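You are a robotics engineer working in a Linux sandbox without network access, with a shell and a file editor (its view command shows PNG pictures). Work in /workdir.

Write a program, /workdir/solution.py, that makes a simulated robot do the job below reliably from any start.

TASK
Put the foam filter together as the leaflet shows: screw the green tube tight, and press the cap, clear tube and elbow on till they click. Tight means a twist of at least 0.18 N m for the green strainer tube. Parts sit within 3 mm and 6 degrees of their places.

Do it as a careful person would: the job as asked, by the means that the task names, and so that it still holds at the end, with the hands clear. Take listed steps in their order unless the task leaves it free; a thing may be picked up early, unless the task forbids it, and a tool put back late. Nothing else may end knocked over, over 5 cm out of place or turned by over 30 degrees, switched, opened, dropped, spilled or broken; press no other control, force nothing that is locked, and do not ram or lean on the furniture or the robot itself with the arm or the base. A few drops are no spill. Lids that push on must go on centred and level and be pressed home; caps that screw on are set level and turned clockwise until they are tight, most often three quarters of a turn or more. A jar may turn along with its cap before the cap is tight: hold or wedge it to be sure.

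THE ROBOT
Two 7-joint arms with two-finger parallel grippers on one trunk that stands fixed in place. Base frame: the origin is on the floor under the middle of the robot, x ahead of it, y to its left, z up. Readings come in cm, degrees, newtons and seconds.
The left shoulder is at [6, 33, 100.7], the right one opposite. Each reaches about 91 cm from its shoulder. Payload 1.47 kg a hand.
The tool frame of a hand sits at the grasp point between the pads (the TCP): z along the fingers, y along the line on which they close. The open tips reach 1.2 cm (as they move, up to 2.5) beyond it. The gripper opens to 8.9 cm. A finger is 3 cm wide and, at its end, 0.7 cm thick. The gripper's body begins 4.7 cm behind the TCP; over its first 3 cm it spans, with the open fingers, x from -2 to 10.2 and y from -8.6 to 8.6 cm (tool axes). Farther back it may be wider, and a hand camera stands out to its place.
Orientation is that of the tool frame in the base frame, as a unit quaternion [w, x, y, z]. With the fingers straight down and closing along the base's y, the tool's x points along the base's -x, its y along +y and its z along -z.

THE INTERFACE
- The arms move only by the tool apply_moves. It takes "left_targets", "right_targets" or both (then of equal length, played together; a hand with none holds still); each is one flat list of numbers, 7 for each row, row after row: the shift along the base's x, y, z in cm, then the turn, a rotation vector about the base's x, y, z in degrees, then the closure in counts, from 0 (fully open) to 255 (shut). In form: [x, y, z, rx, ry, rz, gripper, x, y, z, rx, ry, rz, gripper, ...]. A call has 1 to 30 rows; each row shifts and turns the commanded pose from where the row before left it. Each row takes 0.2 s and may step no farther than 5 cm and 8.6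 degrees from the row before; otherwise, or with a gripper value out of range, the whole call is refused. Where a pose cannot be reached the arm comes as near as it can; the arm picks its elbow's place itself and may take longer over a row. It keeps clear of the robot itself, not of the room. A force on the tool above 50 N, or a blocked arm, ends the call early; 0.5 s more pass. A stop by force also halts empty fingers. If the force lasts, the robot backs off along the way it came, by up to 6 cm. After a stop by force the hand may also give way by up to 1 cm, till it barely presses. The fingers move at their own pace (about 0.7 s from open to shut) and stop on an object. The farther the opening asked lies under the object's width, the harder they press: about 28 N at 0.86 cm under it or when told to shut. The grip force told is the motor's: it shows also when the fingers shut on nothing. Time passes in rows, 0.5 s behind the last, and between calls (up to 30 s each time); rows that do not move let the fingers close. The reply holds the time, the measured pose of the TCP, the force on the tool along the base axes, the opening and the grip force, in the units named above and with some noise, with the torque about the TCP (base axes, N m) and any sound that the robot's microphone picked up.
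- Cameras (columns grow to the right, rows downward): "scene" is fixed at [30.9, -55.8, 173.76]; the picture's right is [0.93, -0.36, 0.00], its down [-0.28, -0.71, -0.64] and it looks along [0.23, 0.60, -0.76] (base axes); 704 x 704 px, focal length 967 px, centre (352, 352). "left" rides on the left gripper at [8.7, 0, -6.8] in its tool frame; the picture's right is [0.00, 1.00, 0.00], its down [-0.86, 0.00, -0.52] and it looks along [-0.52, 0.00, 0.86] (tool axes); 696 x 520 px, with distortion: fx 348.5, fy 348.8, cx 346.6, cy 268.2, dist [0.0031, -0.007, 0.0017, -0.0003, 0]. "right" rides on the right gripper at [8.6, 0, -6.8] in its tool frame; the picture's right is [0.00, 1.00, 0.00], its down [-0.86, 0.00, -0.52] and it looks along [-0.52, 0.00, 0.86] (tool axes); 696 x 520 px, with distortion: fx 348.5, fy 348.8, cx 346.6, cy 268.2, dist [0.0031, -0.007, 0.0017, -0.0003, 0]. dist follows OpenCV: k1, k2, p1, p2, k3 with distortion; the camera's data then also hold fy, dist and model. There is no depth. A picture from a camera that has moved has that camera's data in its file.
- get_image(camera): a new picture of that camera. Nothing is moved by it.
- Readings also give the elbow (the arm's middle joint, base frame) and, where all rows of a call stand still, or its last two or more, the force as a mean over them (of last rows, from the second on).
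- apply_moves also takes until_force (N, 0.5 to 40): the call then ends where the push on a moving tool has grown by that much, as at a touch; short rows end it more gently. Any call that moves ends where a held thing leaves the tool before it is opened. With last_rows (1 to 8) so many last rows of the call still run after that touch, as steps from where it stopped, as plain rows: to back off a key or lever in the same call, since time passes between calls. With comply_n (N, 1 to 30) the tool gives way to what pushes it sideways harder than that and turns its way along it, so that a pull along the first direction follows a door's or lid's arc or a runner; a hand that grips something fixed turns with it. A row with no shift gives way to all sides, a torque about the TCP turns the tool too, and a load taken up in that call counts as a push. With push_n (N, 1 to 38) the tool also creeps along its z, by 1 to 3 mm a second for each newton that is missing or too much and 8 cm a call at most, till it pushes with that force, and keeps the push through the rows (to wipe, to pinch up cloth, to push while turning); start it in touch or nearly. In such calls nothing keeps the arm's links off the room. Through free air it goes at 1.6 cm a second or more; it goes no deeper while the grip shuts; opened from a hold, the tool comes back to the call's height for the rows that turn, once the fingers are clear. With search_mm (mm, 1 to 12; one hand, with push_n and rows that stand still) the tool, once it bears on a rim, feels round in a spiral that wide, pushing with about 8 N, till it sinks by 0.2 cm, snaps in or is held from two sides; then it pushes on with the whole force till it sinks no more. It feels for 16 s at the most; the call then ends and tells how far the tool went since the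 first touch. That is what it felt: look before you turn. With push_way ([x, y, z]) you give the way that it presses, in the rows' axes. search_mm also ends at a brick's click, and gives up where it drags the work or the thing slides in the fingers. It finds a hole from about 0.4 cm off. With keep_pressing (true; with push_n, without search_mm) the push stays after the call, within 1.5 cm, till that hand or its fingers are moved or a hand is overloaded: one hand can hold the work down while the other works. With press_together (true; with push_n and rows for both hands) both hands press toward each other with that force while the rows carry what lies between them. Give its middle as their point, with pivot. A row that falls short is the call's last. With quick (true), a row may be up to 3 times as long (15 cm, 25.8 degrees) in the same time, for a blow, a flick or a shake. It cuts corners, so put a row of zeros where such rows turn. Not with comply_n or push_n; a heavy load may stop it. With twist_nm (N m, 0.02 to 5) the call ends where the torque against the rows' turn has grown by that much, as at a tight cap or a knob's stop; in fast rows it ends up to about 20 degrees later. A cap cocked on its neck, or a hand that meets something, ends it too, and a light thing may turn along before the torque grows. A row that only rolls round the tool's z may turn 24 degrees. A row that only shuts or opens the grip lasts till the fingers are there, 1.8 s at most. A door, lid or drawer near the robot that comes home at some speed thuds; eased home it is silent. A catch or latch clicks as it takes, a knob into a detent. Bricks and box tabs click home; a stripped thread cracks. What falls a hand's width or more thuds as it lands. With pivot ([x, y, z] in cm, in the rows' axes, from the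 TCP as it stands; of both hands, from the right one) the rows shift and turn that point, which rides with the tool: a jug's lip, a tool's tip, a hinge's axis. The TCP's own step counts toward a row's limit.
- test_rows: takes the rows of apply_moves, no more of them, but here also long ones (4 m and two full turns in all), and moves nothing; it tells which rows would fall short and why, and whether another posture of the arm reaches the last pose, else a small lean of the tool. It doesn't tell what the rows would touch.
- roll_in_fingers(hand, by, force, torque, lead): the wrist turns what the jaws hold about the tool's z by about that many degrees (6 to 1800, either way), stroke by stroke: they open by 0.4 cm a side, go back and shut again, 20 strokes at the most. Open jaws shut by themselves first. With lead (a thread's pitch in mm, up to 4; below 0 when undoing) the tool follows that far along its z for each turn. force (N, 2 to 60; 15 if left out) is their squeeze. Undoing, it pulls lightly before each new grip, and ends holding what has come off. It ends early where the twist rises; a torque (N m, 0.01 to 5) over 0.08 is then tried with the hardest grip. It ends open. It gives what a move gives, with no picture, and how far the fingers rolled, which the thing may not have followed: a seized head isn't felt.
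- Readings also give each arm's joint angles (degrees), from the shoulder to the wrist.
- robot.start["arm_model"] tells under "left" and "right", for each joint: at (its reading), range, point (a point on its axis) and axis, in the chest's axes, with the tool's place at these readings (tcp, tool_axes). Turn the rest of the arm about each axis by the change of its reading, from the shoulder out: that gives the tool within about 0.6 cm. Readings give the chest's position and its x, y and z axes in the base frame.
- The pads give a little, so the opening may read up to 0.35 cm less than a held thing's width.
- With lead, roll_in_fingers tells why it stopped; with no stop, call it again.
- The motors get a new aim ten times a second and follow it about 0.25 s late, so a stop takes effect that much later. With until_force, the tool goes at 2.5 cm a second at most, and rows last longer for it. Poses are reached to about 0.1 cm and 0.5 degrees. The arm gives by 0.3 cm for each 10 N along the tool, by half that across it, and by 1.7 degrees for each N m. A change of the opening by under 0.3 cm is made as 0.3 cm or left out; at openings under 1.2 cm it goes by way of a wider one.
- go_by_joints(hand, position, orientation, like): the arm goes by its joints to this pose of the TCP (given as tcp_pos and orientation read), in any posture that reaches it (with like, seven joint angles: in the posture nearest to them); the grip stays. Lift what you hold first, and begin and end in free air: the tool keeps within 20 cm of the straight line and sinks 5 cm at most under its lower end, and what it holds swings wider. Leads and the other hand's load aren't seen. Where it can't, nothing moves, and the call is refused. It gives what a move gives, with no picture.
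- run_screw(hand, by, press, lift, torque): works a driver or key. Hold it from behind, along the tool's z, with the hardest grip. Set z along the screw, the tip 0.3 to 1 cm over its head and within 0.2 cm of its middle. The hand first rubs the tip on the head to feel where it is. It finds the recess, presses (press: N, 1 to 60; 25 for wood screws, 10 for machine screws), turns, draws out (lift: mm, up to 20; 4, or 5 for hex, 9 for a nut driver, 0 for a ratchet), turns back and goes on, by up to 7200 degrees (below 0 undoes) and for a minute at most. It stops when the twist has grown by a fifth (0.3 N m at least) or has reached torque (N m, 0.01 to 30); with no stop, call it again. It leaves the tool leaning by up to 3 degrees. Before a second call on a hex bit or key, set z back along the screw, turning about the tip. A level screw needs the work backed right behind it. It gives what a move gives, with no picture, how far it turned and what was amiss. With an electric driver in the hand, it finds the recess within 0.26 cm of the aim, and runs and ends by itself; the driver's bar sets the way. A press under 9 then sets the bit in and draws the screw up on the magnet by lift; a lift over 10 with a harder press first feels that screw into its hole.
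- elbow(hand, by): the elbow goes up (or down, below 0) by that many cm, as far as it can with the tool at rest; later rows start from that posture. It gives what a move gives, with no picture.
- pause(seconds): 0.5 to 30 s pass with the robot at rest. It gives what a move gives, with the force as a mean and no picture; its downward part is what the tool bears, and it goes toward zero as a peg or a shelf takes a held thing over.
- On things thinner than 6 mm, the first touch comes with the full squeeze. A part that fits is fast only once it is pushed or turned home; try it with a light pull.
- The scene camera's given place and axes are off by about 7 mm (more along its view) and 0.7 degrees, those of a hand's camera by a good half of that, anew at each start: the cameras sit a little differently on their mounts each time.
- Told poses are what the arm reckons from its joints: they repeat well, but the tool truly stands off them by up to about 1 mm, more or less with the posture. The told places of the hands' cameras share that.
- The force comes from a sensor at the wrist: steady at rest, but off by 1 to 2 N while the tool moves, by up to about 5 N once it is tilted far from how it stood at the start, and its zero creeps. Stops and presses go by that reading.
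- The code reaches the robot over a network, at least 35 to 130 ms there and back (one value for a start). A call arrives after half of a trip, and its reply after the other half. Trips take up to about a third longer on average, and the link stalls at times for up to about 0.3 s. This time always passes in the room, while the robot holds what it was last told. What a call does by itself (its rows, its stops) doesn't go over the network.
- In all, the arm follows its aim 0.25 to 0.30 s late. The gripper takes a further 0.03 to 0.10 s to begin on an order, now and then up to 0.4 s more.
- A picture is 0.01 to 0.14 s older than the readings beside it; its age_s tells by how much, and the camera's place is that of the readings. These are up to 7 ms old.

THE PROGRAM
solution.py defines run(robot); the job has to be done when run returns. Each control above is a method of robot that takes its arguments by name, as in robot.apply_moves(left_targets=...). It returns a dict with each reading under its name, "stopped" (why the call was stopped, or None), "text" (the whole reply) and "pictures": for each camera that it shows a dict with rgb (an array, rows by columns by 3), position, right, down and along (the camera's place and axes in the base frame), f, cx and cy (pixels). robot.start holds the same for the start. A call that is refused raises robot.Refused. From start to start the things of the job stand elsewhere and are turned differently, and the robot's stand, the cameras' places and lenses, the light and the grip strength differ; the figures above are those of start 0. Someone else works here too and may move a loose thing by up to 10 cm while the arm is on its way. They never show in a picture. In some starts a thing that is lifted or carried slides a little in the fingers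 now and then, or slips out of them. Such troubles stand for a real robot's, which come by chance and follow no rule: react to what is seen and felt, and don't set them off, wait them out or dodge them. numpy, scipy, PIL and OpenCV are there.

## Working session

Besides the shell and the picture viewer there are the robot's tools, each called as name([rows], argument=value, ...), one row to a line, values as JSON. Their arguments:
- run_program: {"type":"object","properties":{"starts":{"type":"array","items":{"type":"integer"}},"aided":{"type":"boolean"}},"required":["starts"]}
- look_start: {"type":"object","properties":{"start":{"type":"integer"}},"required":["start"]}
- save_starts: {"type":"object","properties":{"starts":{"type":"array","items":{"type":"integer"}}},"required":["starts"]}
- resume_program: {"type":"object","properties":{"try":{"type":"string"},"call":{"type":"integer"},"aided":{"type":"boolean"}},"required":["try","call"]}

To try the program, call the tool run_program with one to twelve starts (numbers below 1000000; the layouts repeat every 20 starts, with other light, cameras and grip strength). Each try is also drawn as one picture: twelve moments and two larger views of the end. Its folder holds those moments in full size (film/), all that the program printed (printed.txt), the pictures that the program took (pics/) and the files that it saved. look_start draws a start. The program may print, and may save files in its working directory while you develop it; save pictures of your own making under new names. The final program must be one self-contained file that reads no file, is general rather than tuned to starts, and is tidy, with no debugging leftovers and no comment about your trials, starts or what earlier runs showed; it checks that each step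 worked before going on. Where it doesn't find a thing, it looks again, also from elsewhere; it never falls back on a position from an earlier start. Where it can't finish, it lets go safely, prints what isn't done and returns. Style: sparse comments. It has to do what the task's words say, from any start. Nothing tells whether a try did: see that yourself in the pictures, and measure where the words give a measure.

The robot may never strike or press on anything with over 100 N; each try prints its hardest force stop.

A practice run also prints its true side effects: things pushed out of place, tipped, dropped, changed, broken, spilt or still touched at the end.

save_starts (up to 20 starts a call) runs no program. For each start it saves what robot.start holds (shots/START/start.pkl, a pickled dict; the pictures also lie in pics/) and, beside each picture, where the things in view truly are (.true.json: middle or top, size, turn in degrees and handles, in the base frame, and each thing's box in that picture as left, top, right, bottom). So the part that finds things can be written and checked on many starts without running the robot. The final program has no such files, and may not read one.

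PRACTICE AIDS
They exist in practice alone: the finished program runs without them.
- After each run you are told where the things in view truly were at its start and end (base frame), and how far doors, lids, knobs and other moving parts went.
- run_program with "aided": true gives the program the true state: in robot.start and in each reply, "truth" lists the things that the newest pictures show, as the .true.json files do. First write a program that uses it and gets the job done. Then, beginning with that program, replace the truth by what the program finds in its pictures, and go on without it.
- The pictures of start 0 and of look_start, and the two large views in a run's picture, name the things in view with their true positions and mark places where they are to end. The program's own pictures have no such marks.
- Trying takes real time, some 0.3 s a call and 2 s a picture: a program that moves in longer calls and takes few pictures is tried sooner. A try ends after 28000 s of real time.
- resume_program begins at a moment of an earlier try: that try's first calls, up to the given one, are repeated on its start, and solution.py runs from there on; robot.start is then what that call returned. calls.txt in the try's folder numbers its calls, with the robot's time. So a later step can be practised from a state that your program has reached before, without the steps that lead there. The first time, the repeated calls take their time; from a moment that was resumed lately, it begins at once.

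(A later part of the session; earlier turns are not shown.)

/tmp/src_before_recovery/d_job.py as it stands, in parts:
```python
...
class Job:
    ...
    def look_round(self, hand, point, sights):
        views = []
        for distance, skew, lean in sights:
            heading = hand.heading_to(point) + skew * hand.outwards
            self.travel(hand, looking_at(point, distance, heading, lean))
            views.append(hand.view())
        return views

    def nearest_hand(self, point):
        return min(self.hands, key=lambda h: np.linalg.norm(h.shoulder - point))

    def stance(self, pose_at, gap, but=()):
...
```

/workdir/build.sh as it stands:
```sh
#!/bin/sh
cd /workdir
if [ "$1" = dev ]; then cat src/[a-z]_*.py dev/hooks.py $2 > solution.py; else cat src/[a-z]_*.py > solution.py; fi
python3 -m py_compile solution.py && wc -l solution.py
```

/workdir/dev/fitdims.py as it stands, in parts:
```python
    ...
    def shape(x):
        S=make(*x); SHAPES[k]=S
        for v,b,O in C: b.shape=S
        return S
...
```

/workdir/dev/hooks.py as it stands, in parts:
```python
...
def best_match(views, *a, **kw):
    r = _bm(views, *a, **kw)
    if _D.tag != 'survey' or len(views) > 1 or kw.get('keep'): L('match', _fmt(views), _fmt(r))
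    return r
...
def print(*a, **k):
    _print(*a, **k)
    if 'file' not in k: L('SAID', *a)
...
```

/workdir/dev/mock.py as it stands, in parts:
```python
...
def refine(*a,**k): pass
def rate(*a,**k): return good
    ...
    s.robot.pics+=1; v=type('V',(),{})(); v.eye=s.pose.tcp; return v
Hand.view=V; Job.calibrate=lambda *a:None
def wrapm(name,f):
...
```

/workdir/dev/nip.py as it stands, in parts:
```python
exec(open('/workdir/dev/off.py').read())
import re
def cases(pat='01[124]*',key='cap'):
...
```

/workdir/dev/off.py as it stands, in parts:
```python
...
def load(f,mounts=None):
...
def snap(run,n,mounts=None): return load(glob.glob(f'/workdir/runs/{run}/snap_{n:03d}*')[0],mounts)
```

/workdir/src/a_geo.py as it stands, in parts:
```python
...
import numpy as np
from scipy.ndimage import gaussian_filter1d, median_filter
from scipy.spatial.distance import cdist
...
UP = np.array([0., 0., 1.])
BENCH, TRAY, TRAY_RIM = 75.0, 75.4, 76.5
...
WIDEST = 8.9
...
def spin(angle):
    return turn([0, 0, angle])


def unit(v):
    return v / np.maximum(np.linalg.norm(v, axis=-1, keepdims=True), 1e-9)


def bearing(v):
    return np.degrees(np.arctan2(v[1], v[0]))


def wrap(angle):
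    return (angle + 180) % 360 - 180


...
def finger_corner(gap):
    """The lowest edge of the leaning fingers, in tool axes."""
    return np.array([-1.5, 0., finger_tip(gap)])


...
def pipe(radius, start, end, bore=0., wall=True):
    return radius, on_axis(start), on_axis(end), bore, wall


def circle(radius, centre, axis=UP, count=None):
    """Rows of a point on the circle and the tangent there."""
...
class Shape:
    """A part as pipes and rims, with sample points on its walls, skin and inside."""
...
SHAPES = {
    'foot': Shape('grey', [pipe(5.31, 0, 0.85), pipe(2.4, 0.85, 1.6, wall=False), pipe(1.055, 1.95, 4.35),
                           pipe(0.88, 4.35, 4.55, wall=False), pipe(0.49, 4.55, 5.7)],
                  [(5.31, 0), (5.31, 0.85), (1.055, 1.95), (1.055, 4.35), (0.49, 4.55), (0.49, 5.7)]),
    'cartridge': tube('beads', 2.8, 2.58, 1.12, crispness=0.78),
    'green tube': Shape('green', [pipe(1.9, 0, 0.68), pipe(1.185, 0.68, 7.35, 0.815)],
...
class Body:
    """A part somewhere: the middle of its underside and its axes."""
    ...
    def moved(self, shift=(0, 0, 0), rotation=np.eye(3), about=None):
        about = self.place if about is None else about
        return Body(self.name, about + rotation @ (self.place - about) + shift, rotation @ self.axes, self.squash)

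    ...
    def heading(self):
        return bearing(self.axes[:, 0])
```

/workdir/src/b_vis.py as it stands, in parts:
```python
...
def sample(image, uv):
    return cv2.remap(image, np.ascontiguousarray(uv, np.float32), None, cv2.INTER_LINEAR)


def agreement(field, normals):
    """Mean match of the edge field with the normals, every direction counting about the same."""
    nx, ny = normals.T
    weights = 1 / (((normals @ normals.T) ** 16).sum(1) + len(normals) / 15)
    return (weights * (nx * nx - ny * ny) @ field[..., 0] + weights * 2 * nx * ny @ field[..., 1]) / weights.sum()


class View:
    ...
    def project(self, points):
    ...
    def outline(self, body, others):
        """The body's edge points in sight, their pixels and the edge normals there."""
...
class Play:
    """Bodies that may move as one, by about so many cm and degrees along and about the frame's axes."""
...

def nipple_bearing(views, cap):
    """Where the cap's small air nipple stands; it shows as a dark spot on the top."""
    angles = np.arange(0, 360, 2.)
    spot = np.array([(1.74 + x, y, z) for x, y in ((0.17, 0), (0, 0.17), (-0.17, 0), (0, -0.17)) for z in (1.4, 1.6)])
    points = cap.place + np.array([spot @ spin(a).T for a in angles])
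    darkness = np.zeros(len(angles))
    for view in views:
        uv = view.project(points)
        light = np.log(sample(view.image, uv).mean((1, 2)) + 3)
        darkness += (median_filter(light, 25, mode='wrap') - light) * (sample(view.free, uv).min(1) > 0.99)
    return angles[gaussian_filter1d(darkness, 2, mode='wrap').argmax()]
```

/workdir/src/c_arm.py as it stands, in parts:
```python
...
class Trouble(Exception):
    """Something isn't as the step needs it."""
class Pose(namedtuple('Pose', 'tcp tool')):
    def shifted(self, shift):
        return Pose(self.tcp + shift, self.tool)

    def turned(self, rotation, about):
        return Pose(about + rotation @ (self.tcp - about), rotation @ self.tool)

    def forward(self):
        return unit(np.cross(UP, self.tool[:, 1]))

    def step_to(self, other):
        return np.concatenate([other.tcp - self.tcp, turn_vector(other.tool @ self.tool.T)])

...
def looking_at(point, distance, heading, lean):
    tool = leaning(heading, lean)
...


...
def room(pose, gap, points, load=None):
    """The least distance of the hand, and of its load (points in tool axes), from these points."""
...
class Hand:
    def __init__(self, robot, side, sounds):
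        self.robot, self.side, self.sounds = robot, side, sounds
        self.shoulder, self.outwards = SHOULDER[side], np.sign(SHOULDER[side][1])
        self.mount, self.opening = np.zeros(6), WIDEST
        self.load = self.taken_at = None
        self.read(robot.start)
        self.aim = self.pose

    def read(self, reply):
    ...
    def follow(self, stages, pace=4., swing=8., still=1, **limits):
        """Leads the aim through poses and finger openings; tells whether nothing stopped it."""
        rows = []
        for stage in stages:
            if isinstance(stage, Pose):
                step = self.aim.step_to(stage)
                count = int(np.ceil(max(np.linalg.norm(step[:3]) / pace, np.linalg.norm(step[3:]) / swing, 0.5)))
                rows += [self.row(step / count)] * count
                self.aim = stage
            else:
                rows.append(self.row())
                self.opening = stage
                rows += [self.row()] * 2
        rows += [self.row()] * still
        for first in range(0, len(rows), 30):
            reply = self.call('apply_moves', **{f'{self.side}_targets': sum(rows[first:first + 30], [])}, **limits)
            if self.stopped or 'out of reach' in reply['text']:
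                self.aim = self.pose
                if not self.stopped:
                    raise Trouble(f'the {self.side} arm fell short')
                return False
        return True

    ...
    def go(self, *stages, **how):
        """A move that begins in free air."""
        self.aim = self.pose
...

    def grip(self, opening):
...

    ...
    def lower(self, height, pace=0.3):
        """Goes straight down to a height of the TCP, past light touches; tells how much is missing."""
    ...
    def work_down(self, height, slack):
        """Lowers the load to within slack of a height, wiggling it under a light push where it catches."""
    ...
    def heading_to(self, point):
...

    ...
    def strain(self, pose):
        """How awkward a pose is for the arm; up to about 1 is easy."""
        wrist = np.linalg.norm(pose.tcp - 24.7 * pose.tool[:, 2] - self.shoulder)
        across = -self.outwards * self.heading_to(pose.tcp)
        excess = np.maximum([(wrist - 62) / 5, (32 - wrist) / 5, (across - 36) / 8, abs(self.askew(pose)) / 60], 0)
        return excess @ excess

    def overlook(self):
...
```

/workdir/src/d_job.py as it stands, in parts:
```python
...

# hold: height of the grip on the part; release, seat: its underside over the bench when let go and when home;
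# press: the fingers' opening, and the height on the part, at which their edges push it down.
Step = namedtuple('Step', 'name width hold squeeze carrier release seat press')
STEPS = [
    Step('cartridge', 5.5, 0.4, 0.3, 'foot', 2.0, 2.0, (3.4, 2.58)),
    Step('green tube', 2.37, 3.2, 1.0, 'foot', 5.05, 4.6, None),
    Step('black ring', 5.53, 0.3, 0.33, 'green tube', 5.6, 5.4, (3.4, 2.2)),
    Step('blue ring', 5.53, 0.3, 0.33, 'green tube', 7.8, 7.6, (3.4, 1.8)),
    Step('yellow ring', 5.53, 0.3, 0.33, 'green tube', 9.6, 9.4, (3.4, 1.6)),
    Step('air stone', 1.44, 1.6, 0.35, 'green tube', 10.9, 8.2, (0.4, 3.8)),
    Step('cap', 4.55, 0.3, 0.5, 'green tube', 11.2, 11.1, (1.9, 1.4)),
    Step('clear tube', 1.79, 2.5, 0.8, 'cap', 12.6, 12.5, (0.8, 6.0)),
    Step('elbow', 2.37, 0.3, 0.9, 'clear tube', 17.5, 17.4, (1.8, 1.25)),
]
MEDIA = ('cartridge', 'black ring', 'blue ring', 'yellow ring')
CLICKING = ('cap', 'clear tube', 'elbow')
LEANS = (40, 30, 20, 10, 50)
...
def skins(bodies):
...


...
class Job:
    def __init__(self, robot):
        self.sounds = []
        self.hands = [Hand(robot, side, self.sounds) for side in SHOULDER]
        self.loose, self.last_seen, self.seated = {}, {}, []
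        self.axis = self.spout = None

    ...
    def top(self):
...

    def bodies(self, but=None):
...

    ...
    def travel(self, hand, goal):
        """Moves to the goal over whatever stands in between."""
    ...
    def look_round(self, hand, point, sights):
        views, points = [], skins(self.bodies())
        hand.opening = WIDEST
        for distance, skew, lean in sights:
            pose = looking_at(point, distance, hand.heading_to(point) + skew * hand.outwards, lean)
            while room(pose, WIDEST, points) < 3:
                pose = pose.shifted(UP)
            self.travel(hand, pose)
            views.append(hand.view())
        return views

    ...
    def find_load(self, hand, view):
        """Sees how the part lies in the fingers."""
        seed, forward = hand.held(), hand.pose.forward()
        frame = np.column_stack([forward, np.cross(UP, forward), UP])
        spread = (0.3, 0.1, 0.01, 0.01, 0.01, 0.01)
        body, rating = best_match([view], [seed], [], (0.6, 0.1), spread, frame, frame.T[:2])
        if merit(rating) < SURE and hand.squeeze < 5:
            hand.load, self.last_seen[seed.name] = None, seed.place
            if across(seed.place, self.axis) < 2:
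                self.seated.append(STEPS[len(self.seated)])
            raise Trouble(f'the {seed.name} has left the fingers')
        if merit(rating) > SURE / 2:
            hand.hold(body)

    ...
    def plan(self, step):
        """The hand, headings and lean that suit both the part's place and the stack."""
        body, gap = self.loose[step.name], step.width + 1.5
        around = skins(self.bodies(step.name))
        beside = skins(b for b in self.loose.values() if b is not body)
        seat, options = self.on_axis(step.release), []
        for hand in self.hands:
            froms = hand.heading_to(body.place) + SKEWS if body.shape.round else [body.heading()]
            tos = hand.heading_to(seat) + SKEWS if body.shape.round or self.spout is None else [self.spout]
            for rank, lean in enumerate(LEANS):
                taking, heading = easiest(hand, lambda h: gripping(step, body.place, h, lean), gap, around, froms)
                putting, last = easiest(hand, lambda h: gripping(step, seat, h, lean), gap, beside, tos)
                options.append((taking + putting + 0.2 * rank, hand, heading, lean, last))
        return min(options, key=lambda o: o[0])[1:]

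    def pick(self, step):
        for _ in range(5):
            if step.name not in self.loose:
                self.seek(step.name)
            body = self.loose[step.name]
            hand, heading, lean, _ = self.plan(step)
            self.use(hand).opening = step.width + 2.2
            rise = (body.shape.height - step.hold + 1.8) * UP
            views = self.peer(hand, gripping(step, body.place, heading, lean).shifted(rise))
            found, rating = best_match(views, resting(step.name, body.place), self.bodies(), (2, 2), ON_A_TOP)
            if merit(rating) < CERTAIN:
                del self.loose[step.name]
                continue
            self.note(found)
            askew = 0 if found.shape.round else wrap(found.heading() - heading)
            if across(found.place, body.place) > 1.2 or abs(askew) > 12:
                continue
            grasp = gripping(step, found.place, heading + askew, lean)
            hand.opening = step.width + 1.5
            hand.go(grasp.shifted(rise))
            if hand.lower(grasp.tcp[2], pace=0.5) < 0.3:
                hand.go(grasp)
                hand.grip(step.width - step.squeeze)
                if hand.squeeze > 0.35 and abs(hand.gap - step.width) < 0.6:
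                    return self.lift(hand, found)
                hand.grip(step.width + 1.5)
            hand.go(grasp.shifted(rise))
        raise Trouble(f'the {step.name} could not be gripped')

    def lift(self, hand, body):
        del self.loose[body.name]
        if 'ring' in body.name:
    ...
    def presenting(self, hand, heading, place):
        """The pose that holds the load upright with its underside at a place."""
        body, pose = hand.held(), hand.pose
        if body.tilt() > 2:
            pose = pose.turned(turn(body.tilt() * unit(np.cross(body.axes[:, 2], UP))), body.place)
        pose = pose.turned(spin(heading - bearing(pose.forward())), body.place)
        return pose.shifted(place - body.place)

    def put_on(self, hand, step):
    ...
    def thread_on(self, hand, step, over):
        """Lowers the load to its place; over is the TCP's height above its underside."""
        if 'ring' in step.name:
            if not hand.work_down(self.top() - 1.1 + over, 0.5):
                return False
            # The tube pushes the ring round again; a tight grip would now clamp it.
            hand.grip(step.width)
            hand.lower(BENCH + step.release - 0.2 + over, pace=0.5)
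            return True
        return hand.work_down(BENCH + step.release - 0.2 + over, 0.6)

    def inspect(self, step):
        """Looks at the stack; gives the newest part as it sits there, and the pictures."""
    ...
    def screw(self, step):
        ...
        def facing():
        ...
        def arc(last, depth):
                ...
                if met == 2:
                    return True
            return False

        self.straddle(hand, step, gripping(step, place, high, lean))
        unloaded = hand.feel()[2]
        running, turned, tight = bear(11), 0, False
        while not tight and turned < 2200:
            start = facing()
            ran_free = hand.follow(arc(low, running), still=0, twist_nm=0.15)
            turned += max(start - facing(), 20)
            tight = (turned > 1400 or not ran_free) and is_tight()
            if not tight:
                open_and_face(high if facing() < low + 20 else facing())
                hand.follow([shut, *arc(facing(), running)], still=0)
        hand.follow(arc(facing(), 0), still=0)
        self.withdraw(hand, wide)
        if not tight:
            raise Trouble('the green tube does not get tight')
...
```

```bash
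cd /workdir && cat > dev/nip3.py <<'E'
__name__='x'
exec(open('/workdir/dev/nip.py').read())
def score(V,p,a,R,r,z,h,others=()):
    SHAPES['nipple']=Shape('dark',[pipe(r,0,h)],[(r,0),(r,h)])
    out=[]
    for x in np.atleast_1d(a):
        b=Body('nipple',p+spin(x)@[R,0,z]); s=0
        for v in V:
            _,uv,n=v.outline(b,others)
            if len(uv)>3: s+=agreement(sample(v.field,uv[None])[0],n)*len(uv)/22
        out.append(s/len(V))
    return np.array(out)
C=cases('01[124]*'); res=[]
for R in (1.64,1.68,1.72):
  for r in (.15,.175,.2):
    for z,h in ((1.3,.2),(1.3,.3),(1.3,.4),(1.4,.1),(1.4,.2),(1.2,.3),(1.2,.4)):
        s=np.array([score(V,p,t.heading()+np.array([-1,0,1]),R,r,z,h) for _,_,V,p,t in C[::2]])
        res.append((s.max(1).mean().round(3),R,r,z,h,s.mean(0).round(2)))
for x in sorted(res,key=lambda x:-x[0])[:5]: print(*x)
_,R,r,z,h,_=max(res,key=lambda x:x[0])
for key in ('cap','clear tube','elbow'):
  E=[];M=[]
  for run,n,V,p,t in cases('01[124]*',key):
    H=t.heading(); A=np.arange(-21,22,1.5); tb=V[1].truth
    stack=[tb[k] for k in ('foot','cartridge','black ring','blue ring','yellow ring','cap','clear tube','elbow') if k in tb and np.linalg.norm((tb[k].place-t.place)[:2])<1]
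    cap=Body('cap',[*p[:2],86.1]); refine(V,[Play([cap],(.3,.3,.15,.05,.05,.01))],[b for b in stack if b.name!='cap'])
    s=gaussian_filter1d(score(V,cap.place,H+A,R,r,z,h,[b for b in stack if b.name=='elbow']),.7); k=s.argmax(); E.append(A[k]); M.append((s[k],s[abs(A-A[k])>9].max()))
  print(key,np.array(E)); 
  if key!='cap': print(np.array(M).T)
E
time python3 dev/nip3.py
```

```text
0.467 1.68 0.15 1.4 0.1 [0.4  0.45 0.43]
0.455 1.72 0.175 1.4 0.1 [0.4  0.44 0.41]
0.45 1.72 0.15 1.4 0.1 [0.38 0.43 0.41]
0.433 1.68 0.175 1.4 0.1 [0.38 0.42 0.39]
0.42 1.68 0.15 1.4 0.2 [0.35 0.4  0.39]
cap [ 0.   0.   0.   0.   1.5  0.   0.   0.   0.   0.   0.   0.   0.   1.5  0.   0.   0.   0.   0.   0.   0.   1.5  0.   0.   0.   1.5  0.   0.   0.   0.   0.   1.5  0.   0.   0.  -1.5  1.5  0.   0. ]
clear tube [  3.    1.5  -1.5   0.   -3.    0.    3.    4.5   1.5   0.  -15.  -15.   -4.5  -6.    1.5   1.5   1.5   1.5   0.   -1.5   3.    1.5  -9.  -12. ]
[[ 0.28  0.17  0.19  0.25  0.21  0.1   0.14  0.11  0.21  0.24  0.1   0.09  0.18  0.13  0.18  0.24  0.16  0.2   0.21  0.15  0.18  0.23  0.1   0.1 ]
 [ 0.09  0.07  0.05  0.03 -0.02  0.06  0.13  0.1   0.16  0.04  0.1   0.01  0.07  0.06  0.06  0.08  0.15  0.15  0.03  0.04  0.07  0.02  0.08  0.06]]
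elbow [  1.5   1.5 -21.  -21.    9.    7.5 -21.  -21.  -21.   16.5  10.5   7.5 -16.5 -21.    4.5   1.5 -21.  -21.  -21.  -21.  -16.5  21. ]
[[0.08 0.07 0.   0.   0.12 0.07 0.   0.   0.06 0.06 0.05 0.07 0.08 0.   0.09 0.07 0.   0.   0.   0.   0.05 0.09]
 [0.06 0.02 0.   0.   0.05 0.04 0.   0.   0.02 0.05 0.05 0.05 0.   0.   0.05 0.06 0.   0.   0.   0.   0.05 0.04]]
real	0m15.927s
user	0m14.224s
sys	0m1.875s
```

```bash
cd /workdir && cat > dev/press.py <<'E'
import re,glob,sys,numpy as np,pickle
for f in sorted(glob.glob(f'/workdir/runs/{sys.argv[1]}*/log.txt')):
    out=[];cur=None
    for l in open(f):
        m=re.search(r' press \(([a-z ]+) ',l)
        if m: cur=[m[1][:3],'',[]]; out.append(cur)
        elif 'inspect (' in l: cur=None
        elif cur:
            m=re.search(r'stance  -> \((.)',l)
            if m: cur[1]=m[1]
            m=re.search(r'F \[(.*?)\]',l)
            if m: cur[2].append(np.array(m[1].split(','),float))
    Y=[]
    for s in sorted(glob.glob(f[:-7]+'snap*inspect.pkl'))[1::2]:
        T={t['name']:t for t in pickle.load(open(s,'rb'))['truth']}; c=T.get('black filter cap'); ft=T.get('weighted filter foot'); e=T.get('black outlet elbow')
        if c and ft and c['centre'][2]>85: Y.append('%d/%d'%(c['yaw'],ft['yaw'])+('/e%d'%e['yaw'] if e and e['centre'][2]>90 else ''))
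    print(f[14:-8],*Y)
    if len(sys.argv)>2:
      for n,h,F in out:
        F=np.array(F); F=F-F[0]; F=F[F[:,2]>3]
        print('    ',n,h,' '.join('%.0f,%.0f,%.0f'%tuple(x) for x in F))
    else: print('    ',*['%s %s z%.0f xy%.0f'%(n,h,(np.array(F)-F[0])[:,2].max(),np.linalg.norm((np.array(F)-F[0])[:,:2],axis=1).max()) for n,h,F in out],sep=' | ')
E
python3 dev/press.py 014 v
```

```text
014_start25 -71/-74 26/-74 25/-74 25/-74 25/-74 25/-74/e16 25/-73/e24
     cap l -0,0,5 0,1,10 1,1,14 0,2,20 1,1,25 2,0,28 1,1,5 1,1,5
     cle l 0,0,4 0,1,9 0,0,14 -0,-1,18 2,-1,22 0,1,5 1,1,5
     elb r -1,0,6 0,1,10 -1,-1,15 -1,-1,20 0,-1,24 -1,0,4
014_start27 -67/88 43/90 36/90 36/90 36/90 36/90/e36 36/90/e36
     cap l -1,1,6 -1,2,13 1,1,18 0,1,25 1,-0,6 1,-0,6
     cle l 0,0,4 0,1,10 0,1,16 -1,2,22 -1,1,4 -1,0,5
     elb l 0,3,10 -1,4,18 -0,4,26 1,5,32 0,3,6
014_start41 -77/153 38/153 39/153 38/153 39/153 39/153/e45 39/153/e36
     cap r -0,-1,5 -0,-2,11 1,-2,15 -0,-1,4 -0,-1,4
     cle r 0,-0,4 0,-1,9 1,-1,14 1,-1,20 1,-2,24 -0,-2,4 -0,-2,4
     elb r -1,1,5 -0,0,10 0,0,17 0,-0,22 -1,0,4
014_start43 -86/107 46/108 29/108 29/108 29/108 29/108/e28 29/108/e28
     cap l -1,1,5 -1,1,11 1,1,18 -0,0,4 0,0,4
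     cle l 0,0,5 1,1,11 0,3,16 -0,1,5 -0,1,5
     elb l -0,1,10 -1,2,18 -1,3,25 -1,2,6
014_start46 -66/97 30/98 30/98 31/98 31/98 31/98/e33 31/98/e28
     cap r 0,-0,5 1,-1,11 2,-1,16 -0,0,4 -1,0,4
     cle r 0,0,6 0,0,11 0,-0,16 -0,-2,21 0,0,6 0,-0,6
     elb r 0,-1,7 0,-1,13 0,-2,19 1,-2,25 1,-2,29 0,-1,4
014_start49 -74/-176 30/-176 30/-176 31/-176 32/-176 32/-176/e34 33/-176/e26
     cap r -0,-1,4 0,-1,11 1,-2,17
     cle r -0,-0,4 -0,-0,10 -0,-1,17 0,-1,23 -0,-1,28 -0,0,5 -0,0,5
     elb r -0,-0,6 -0,-0,13 -1,-2,20 0,-1,25 1,-0,5
014_start52 -71/142 40/143 19/143 19/143 19/143 19/143/e17 19/143/e18
     cap l -0,0,4 -0,1,11 0,1,18 1,1,24 -0,1,4 -0,1,4
     cle l -0,0,5 -0,-0,11 0,0,17 -0,1,24 -1,1,6 -1,1,6
     elb l -0,1,6 0,2,14 -0,2,22 0,2,28 -0,0,6
014_start54
```

```bash
cd /workdir && python3 - <<'E'
s=open('src/b_vis.py').read()
i=s.index('def nipple_bearing')
s=s[:i]+'''def nipple_bearing(views, cap):
    """Where the small air nipple stands on the cap's top."""
    rim, angles = circle(0.16, [1.7, 0, 1.48]), np.arange(360.)
    scores = np.zeros(len(angles))
    for view in views:
        for i, angle in enumerate(angles):
            uv, ahead = (view.project(cap.place + (rim[:, :3] + s * rim[:, 3:]) @ spin(angle).T) for s in (0, 0.01))
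            scores[i] += agreement(sample(view.field, uv[None])[0], unit(ahead - uv)[:, ::-1] * [1, -1])
    return angles[gaussian_filter1d(scores, 1.5, mode='wrap').argmax()]
'''
open('src/b_vis.py','w').write(s)
s=open('src/a_geo.py').read().replace('gaussian_filter1d, median_filter','gaussian_filter1d'); open('src/a_geo.py','w').write(s)
E
cat > dev/nip4.py <<'E'
__name__='x'
exec(open('/workdir/dev/nip.py').read())
C=cases('01[0124]*'); src=open('/workdir/src/b_vis.py').read(); src=src[src.index('def nipple_bearing'):]
for r,z in ((.16,1.48),(.16,1.55),(.14,1.5),(.18,1.5)):
    exec(src.replace('0.16, [1.7, 0, 1.48]',f'{r},[1.7,0,{z}]')); t0=time.time()
    E=np.array([wrap(nipple_bearing(V,Body('cap',p))-t.heading()) for _,_,V,p,t in C]); print(r,z,E.round().astype(int),E.std().round(2),round((time.time()-t0)/len(C),2))
E
python3 dev/nip4.py
```

```text
0.16 1.48 [-2  1  1  1  2  1  0  0  0 -1  1  0  0  2  0  0  0  0  0  1  0  0  0  1  0  1  0 -1  1  0 -1  1  1 -1  0 -1  1 -1  0] 0.85 0.08
0.16 1.55 [-2  1  2  1  2  1  0  0  0 -1  1  0 -1  2  0  0  1  0 -1  1  0  0  0  1  0  2  1 -2  2  0 -1  1  1 -2  0  0  0 -1  0] 1.07 0.08
0.14 1.5 [-2  1  1  1  1  1  0  0  0 -1  0  0 -1  2  0  0  1  0 -1  1  0  0  0  1  0  1  1 -2  2  0 -1  1  1 -1  0  0  1 -1  0] 0.93 0.08
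0.18 1.5 [-2  1  1  0  2  1  0  0  0 -1  1  0 -1  1 -1  0  0  0 -1  1  0  0  0  1  0  1  0 -1  1  0 -1  1  1 -2 -1 -1  1 -1  0] 0.92 0.08
```

```bash
cd /workdir && cat > dev/sub.py <<'E'
def sub(path, pairs):
    s=open('/workdir/'+path).read()
    for a,b in pairs:
        assert s.count(a)==1,(path,s.count(a),a)
        s=s.replace(a,b)
    open('/workdir/'+path,'w').write(s)
E
python3 - <<'E'
exec(open('/workdir/dev/sub.py').read())
sub('src/c_arm.py',[
("        self.load = self.taken_at = None\n","        self.load = self.taken_at = None\n        self.unreachable = []\n"),
("""            if self.stopped or 'out of reach' in reply['text']:
                self.aim = self.pose
                if not self.stopped:
                    raise Trouble(f'the {self.side} arm fell short')
                return False
""","""            if self.stopped:
                self.aim = self.pose
                # A lightly held ring can seem to have left the tool; the next picture tells.
                if 'left the tool' in self.stopped and len(stages) == 1:
                    return self.follow(stages, pace, swing, still, **limits)
                return False
            if 'out of reach' in reply['text']:
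                self.unreachable.append(self.aim)
                self.aim = self.pose
                raise Trouble(f'the {self.side} arm fell short')
"""),
("        return excess @ excess\n","""        steps = [pose.step_to(failed) for failed in self.unreachable]
        return excess @ excess + 3 * sum(np.linalg.norm(s[:3]) < 9 and np.linalg.norm(s[3:]) < 15 for s in steps)
"""),
])
sub('src/d_job.py',[
("""            pose = looking_at(point, distance, hand.heading_to(point) + skew * hand.outwards, lean)
            while room(pose, WIDEST, points) < 3:
                pose = pose.shifted(UP)
            self.travel(hand, pose)
""","""            heading = hand.heading_to(point) + skew * hand.outwards
            poses = [looking_at(point, distance, heading, less) for less in range(lean, -1, -10)]
            pose = min(poses, key=lambda p: max(hand.strain(p), 1))
            while room(pose, WIDEST, points) < 3:
                pose = pose.shifted(UP)
            with suppress(Trouble):
                self.travel(hand, pose)
"""),
("""        spread = (0.3, 0.1, 0.01, 0.01, 0.01, 0.01)
        body, rating = best_match([view], [seed], [], (0.6, 0.1), spread, frame, frame.T[:2])
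""","""        seeds = [seed.moved(rotation=spin(a)) for a in ([0] if seed.shape.round else range(-20, 21, 10))]
        spread = (0.3, 0.1, 0.01, 0.01, 0.01, 0.01 if seed.shape.round else 5)
        body, rating = best_match([view], seeds, [], (0.6, 0.1), spread, frame, frame.T[:2])
"""),
("""        pose = pose.turned(spin(heading - bearing(pose.forward())), body.place)
        return pose.shifted(place - body.place)
""","""        facing = bearing(pose.forward()) if body.shape.round else body.heading()
        return pose.turned(spin(heading - facing), body.place).shifted(place - body.place)
"""),
("""            start = facing()
            ran_free = hand.follow(arc(low, running), still=0, twist_nm=0.15)
""","""            # The torque's zero wanders as the wrist turns, so each stroke goes in short legs.
            start = facing()
            legs = np.linspace(start, low, int((start - low) / 36) + 2)[1:]
            ran_free = all(hand.follow(arc(end, running), still=0, twist_nm=0.15) for end in legs)
"""),
("        around = skins(self.bodies(step.name))\n","        around = np.vstack([skins(self.bodies(step.name)), *self.snags])\n"),
("        self.loose, self.last_seen, self.seated = {}, {}, []\n","        self.loose, self.last_seen, self.seated, self.snags = {}, {}, [], []\n"),
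("""                hand.grip(step.width + 1.5)
            hand.go(grasp.shifted(rise))
""","""                hand.grip(step.width + 1.5)
            else:
                tips = finger_corner(hand.gap) + np.outer([1, -1], [0, hand.gap / 2 + 0.4, 0])
                self.snags.append(hand.pose.tcp + tips @ hand.pose.tool.T)
            hand.go(grasp.shifted(rise))
"""),
])
E
cat > dev/foot.py <<'E'
exec(open('/workdir/dev/off.py').read())
import re,collections
D=collections.defaultdict(list)
for f in sorted(glob.glob('/workdir/runs/014*/log.txt')):
    run=f.split('/')[-2]; txt=open(f).read()
    for m in re.finditer(r'find_stack  -> True \(<[a-z ]+ \[(.*?)\].*\n(?:.*TEXT.*\n)*.* match \(v(\d+)\) \(<([a-z ]+) \[(.*?)\]',txt):
        v=snap(run,int(m[2])); ax=np.array(m[1].split(),float); held=Body(m[3],np.array(m[4].split(),float),spin(bearing(np.cross(UP,v.tool[:,1]))))
        k=[s.name for s in STEPS].index(m[3]); 
        def R(d):
            st=[Body(n,[ax[0]+d[0],ax[1]+d[1],75+h]) for n,h in [('foot',0)]+[(s.name,s.seat) for s in STEPS[:k]]]
            return v.rate(st[0],st+[held])
        r=R((0,0)); D[m[3]].append((r.share,r.edges*r.colour,max(x.edges*x.colour for x in [R(3*spin(a)[0]) for a in range(0,360,60)])))
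for k,a in D.items(): a=np.array(a); print(k,len(a),a.min(0),a.max(0))
E
python3 dev/foot.py
```

```text
cartridge 8 [0.78 0.3  0.07] [0.82 0.41 0.26]
green tube 8 [0.43 0.75 0.05] [0.59 0.95 0.19]
black ring 8 [0.92 0.28 0.06] [1.   0.94 0.16]
blue ring 7 [0.88 0.35 0.08] [1.   0.93 0.28]
yellow ring 7 [0.88 0.34 0.06] [1.   0.46 0.19]
air stone 7 [0.55 0.31 0.03] [1.   0.87 0.19]
cap 7 [0.5  0.23 0.07] [1.   1.01 0.24]
clear tube 7 [0.38 0.55 0.14] [0.64 0.84 0.35]
elbow 7 [0.26 0.17 0.01] [1.   0.94 0.22]
```

```bash
cd /workdir && python3 - <<'E'
import re,glob,collections
D=collections.defaultdict(list)
for f in sorted(glob.glob('runs/014*/log.txt')):
    cur=None
    for l in open(f):
        m=re.search(r' put_on \(\w+ ([a-z ]+)\)',l)
        if m: cur=m[1]; D[cur].append([])
        elif ' inspect (' in l: cur=None
        elif cur:
            m=re.search(r' lower \(.*-> ([-\d.]+)',l)
            if m: D[cur][-1].append(m[1])
            if 'force on the tool changed' in l: D[cur][-1].append('F')
            if 'left the tool' in l: D[cur][-1].append('L')
for k,v in D.items(): print(k,' | '.join(' '.join(x) for x in v))
E
grep -B4 -A1 "MOVED cap" runs/014_start25/log.txt | cut -c1-150
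```

```text
cartridge F F 0.54 | F F 0.36 | F 0.22 | F F 0.33 | F 0.26 | F F 0.36 | F F 2.60 F F 0.37 | F F 0.34
green tube 0.13 | F 0.15 | F F 0.76 0.23 | F F 0.25 | F F 0.80 0.23 | F F 0.83 0.26 | F 0.15 | F F 0.74 0.10
black ring L 0.01 -0.06 | 0.07 -0.05 | L 0.00 -0.07 | 0.04 -0.03 | 0.05 F F 0.28 | -0.03 0.01 | 0.00 F 0.13 | L -0.00 F F F 0.13
blue ring L -0.02 -0.02 | L -0.03 0.01 | -0.03 0.05 | L 0.02 0.04 | -0.06 0.04 | -0.05 F 0.03 | -0.02 F 0.03
yellow ring -0.02 -0.00 | L -0.01 -0.07 L -0.01 | -0.05 0.02 | 0.03 0.02 | 0.06 F -0.00 | 0.01 0.02 | 0.03 0.04 | -0.04 -0.00
air stone 0.02 | -0.01 | 0.06 | 0.03 | -0.01 | -0.04 | -0.02
cap 0.27 | F F F 0.35 | F F 0.40 | 0.22 | F F 1.02 F 0.41 | F F 0.33 | F F 0.36
clear tube F 0.27 | F F 1.07 F F 0.34 | F F 0.32 | F F 0.34 | F F 0.94 F F 0.27 | F F 1.09 F F 0.37 | F F 0.90 0.19
elbow 0.17 | 0.24 | F F 0.39 | F F 1.17 0.23 | F F 0.40 | F F 0.33 | F F 1.20 F F 0.31
  434 c273   inspect  -> (<air stone [76.71  5.97 83.86] t0.6 ERR [ 0.11 -0.13  0.66] T0> (v51 v52))  
  434 c273  fit (cap)
  434 c273   pick (cap)
  434 c273    plan  -> (right 13.38 40 28.97)  
  444 c280    !! MOVED cap [60.6, -20.0, 76.6] [69.3, -20.0, 76.6] [75.4, 77.8] tilt 0 yaw -95.0 -88.0
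  444 c280    match (v53 v54) (<cap [ 60.6  -20.04  75.49] t0.0 ERR [-8.7  -0.04  0.09] T0 H-88.0> R[1.   0.4  0.51])
```

```bash
cd /workdir && python3 - <<'E'
exec(open('/workdir/dev/sub.py').read())
s=open('src/d_job.py').read()
i=s.index('# hold: height'); j=s.index('MEDIA = ')
s=s[:i]+'''# hold: height of the grip on the part; release, seat: its underside over the bench when let go and when home;
# slack: a part that stops farther than this over its release height has caught on a rim;
# press: the fingers' opening, and the height on the part, at which their edges push it down.
Step = namedtuple('Step', 'name width hold squeeze carrier release seat slack press')
STEPS = [
    Step('cartridge', 5.5, 0.4, 0.3, 'foot', 2.0, 2.0, 1.0, (3.4, 2.58)),
    Step('green tube', 2.37, 3.2, 1.0, 'foot', 5.05, 4.6, 0.35, None),
    Step('black ring', 5.53, 0.3, 0.33, 'green tube', 5.6, 5.4, 0.5, (3.4, 2.2)),
    Step('blue ring', 5.53, 0.3, 0.33, 'green tube', 7.8, 7.6, 0.5, (3.4, 1.8)),
    Step('yellow ring', 5.53, 0.3, 0.33, 'green tube', 9.6, 9.4, 0.5, (3.4, 1.6)),
    Step('air stone', 1.44, 1.6, 0.35, 'green tube', 10.7, 8.2, 0.6, (0.4, 3.8)),
    Step('cap', 4.55, 0.3, 0.5, 'green tube', 11.2, 11.1, 0.5, (1.9, 1.4)),
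    Step('clear tube', 1.79, 2.5, 0.8, 'cap', 12.6, 12.5, 0.45, (0.8, 6.0)),
    Step('elbow', 2.37, 0.3, 0.9, 'clear tube', 17.5, 17.4, 0.55, (1.8, 1.25)),
]
'''+s[j:]
open('src/d_job.py','w').write(s)
sub('src/d_job.py',[
("""        if 'ring' in step.name:
            if not hand.work_down(self.top() - 1.1 + over, 0.5):
                return False
            # The tube pushes the ring round again; a tight grip would now clamp it.
            hand.grip(step.width)
            hand.lower(BENCH + step.release - 0.2 + over, pace=0.5)
            return True
        return hand.work_down(BENCH + step.release - 0.2 + over, 0.6)
""","""        height = BENCH + step.release + over
        if step.name == 'air stone':
            return hand.work_down(height, step.slack)
        if 'ring' not in step.name:
            return hand.work_down(height - 0.7, 0.7 + step.slack) and hand.pose.tcp[2] > height - 0.55
        if not hand.work_down(self.top() - 1.1 + over, step.slack):
            return False
        # The tube pushes the ring round again; a tight grip would now clamp it.
        hand.grip(step.width)
        hand.lower(height - 0.2, pace=0.5)
        return True
"""),
('''"""Lowers the load to its place; over is the TCP's height above its underside."""''','''"""Lowers the load till it rests in its place; over is the TCP's height above its underside."""'''),
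])
sub('dev/mock.py',[("Hand.view=V;","_wd=Hand.work_down\nHand.work_down=lambda s,h,k:_wd(s,h+(.7 if k>.9 else 0),k)\nHand.view=V;")])
E
python3 dev/mock.py $(seq 0 19) && ./build.sh dev
```

```text
0 (148, 'elbow', 'put_on', 'r', 25, 80, 45, 8, -1, 71, -66) (-107, 'elbow', 'peer', 'r', 6, 152, -14, -111, -7, 95, 16) 0.0 3.052 0 71 63 945 116 Trying again: the elbow does not go on. Trying again: the elbow does not go on. Trying again: the elbow does not go on. Giving up: the elbow does not go on. Not done: elbow
2 (142, 'elbow', 'peer', 'r', 0, 66, 30, 35, -35, 112, 163) (-95, 'elbow', 'park', 'r', 42, 124, 41, -98, -37, 101, -16) 0.0 5.038 0 74 61 939 116 Trying again: the elbow does not go on. Trying again: the elbow does not go on. Trying again: the elbow does not go on. Giving up: the elbow does not go on. Not done: elbow
5 (148, 'elbow', 'put_on', 'r', 9, 67, 41, 31, -4, 66, -60) (-33, 'elbow', 'park', 'r', 208, 27, -204, 134, -18, 45, 13) 0.0 3.056 0 99 61 998 116 Trying again: the elbow does not go on. Trying again: the elbow does not go on. Trying again: the elbow does not go on. Giving up: the elbow does not go on. Not done: elbow
11 (120, 'elbow', 'withdraw', 'r', 30, 75, 66, 9, -28, 83, -65) (-83, 'elbow', 'park', 'r', 37, 92, 29, -87, -57, 128, -25) 0.05 3.011 0 94 62 577 79 
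17 (128, 'elbow', 'withdraw', 'r', 6, 72, 73, 31, -32, 76, -57) (24, 'elbow', 'peer', 'r', -91, 64, 95, 157, -118, 57, 85) 0.07 2.013 0 100 62 586 79 
home [-92, 67, 126, 128, -69, 82, 47] jumps [148, 148, 142, 128, 120, 18, 18, 18, 17, 17] lims [-107, -95, -83, -33, 14, 14, 15, 16, 16, 17] sv [0.0, 0.0, 0.0, 0.05, 0.07, 0.17] resets 2.3146499999999994 elbow z 71 y 63 time 618.9
1409 solution.py
```

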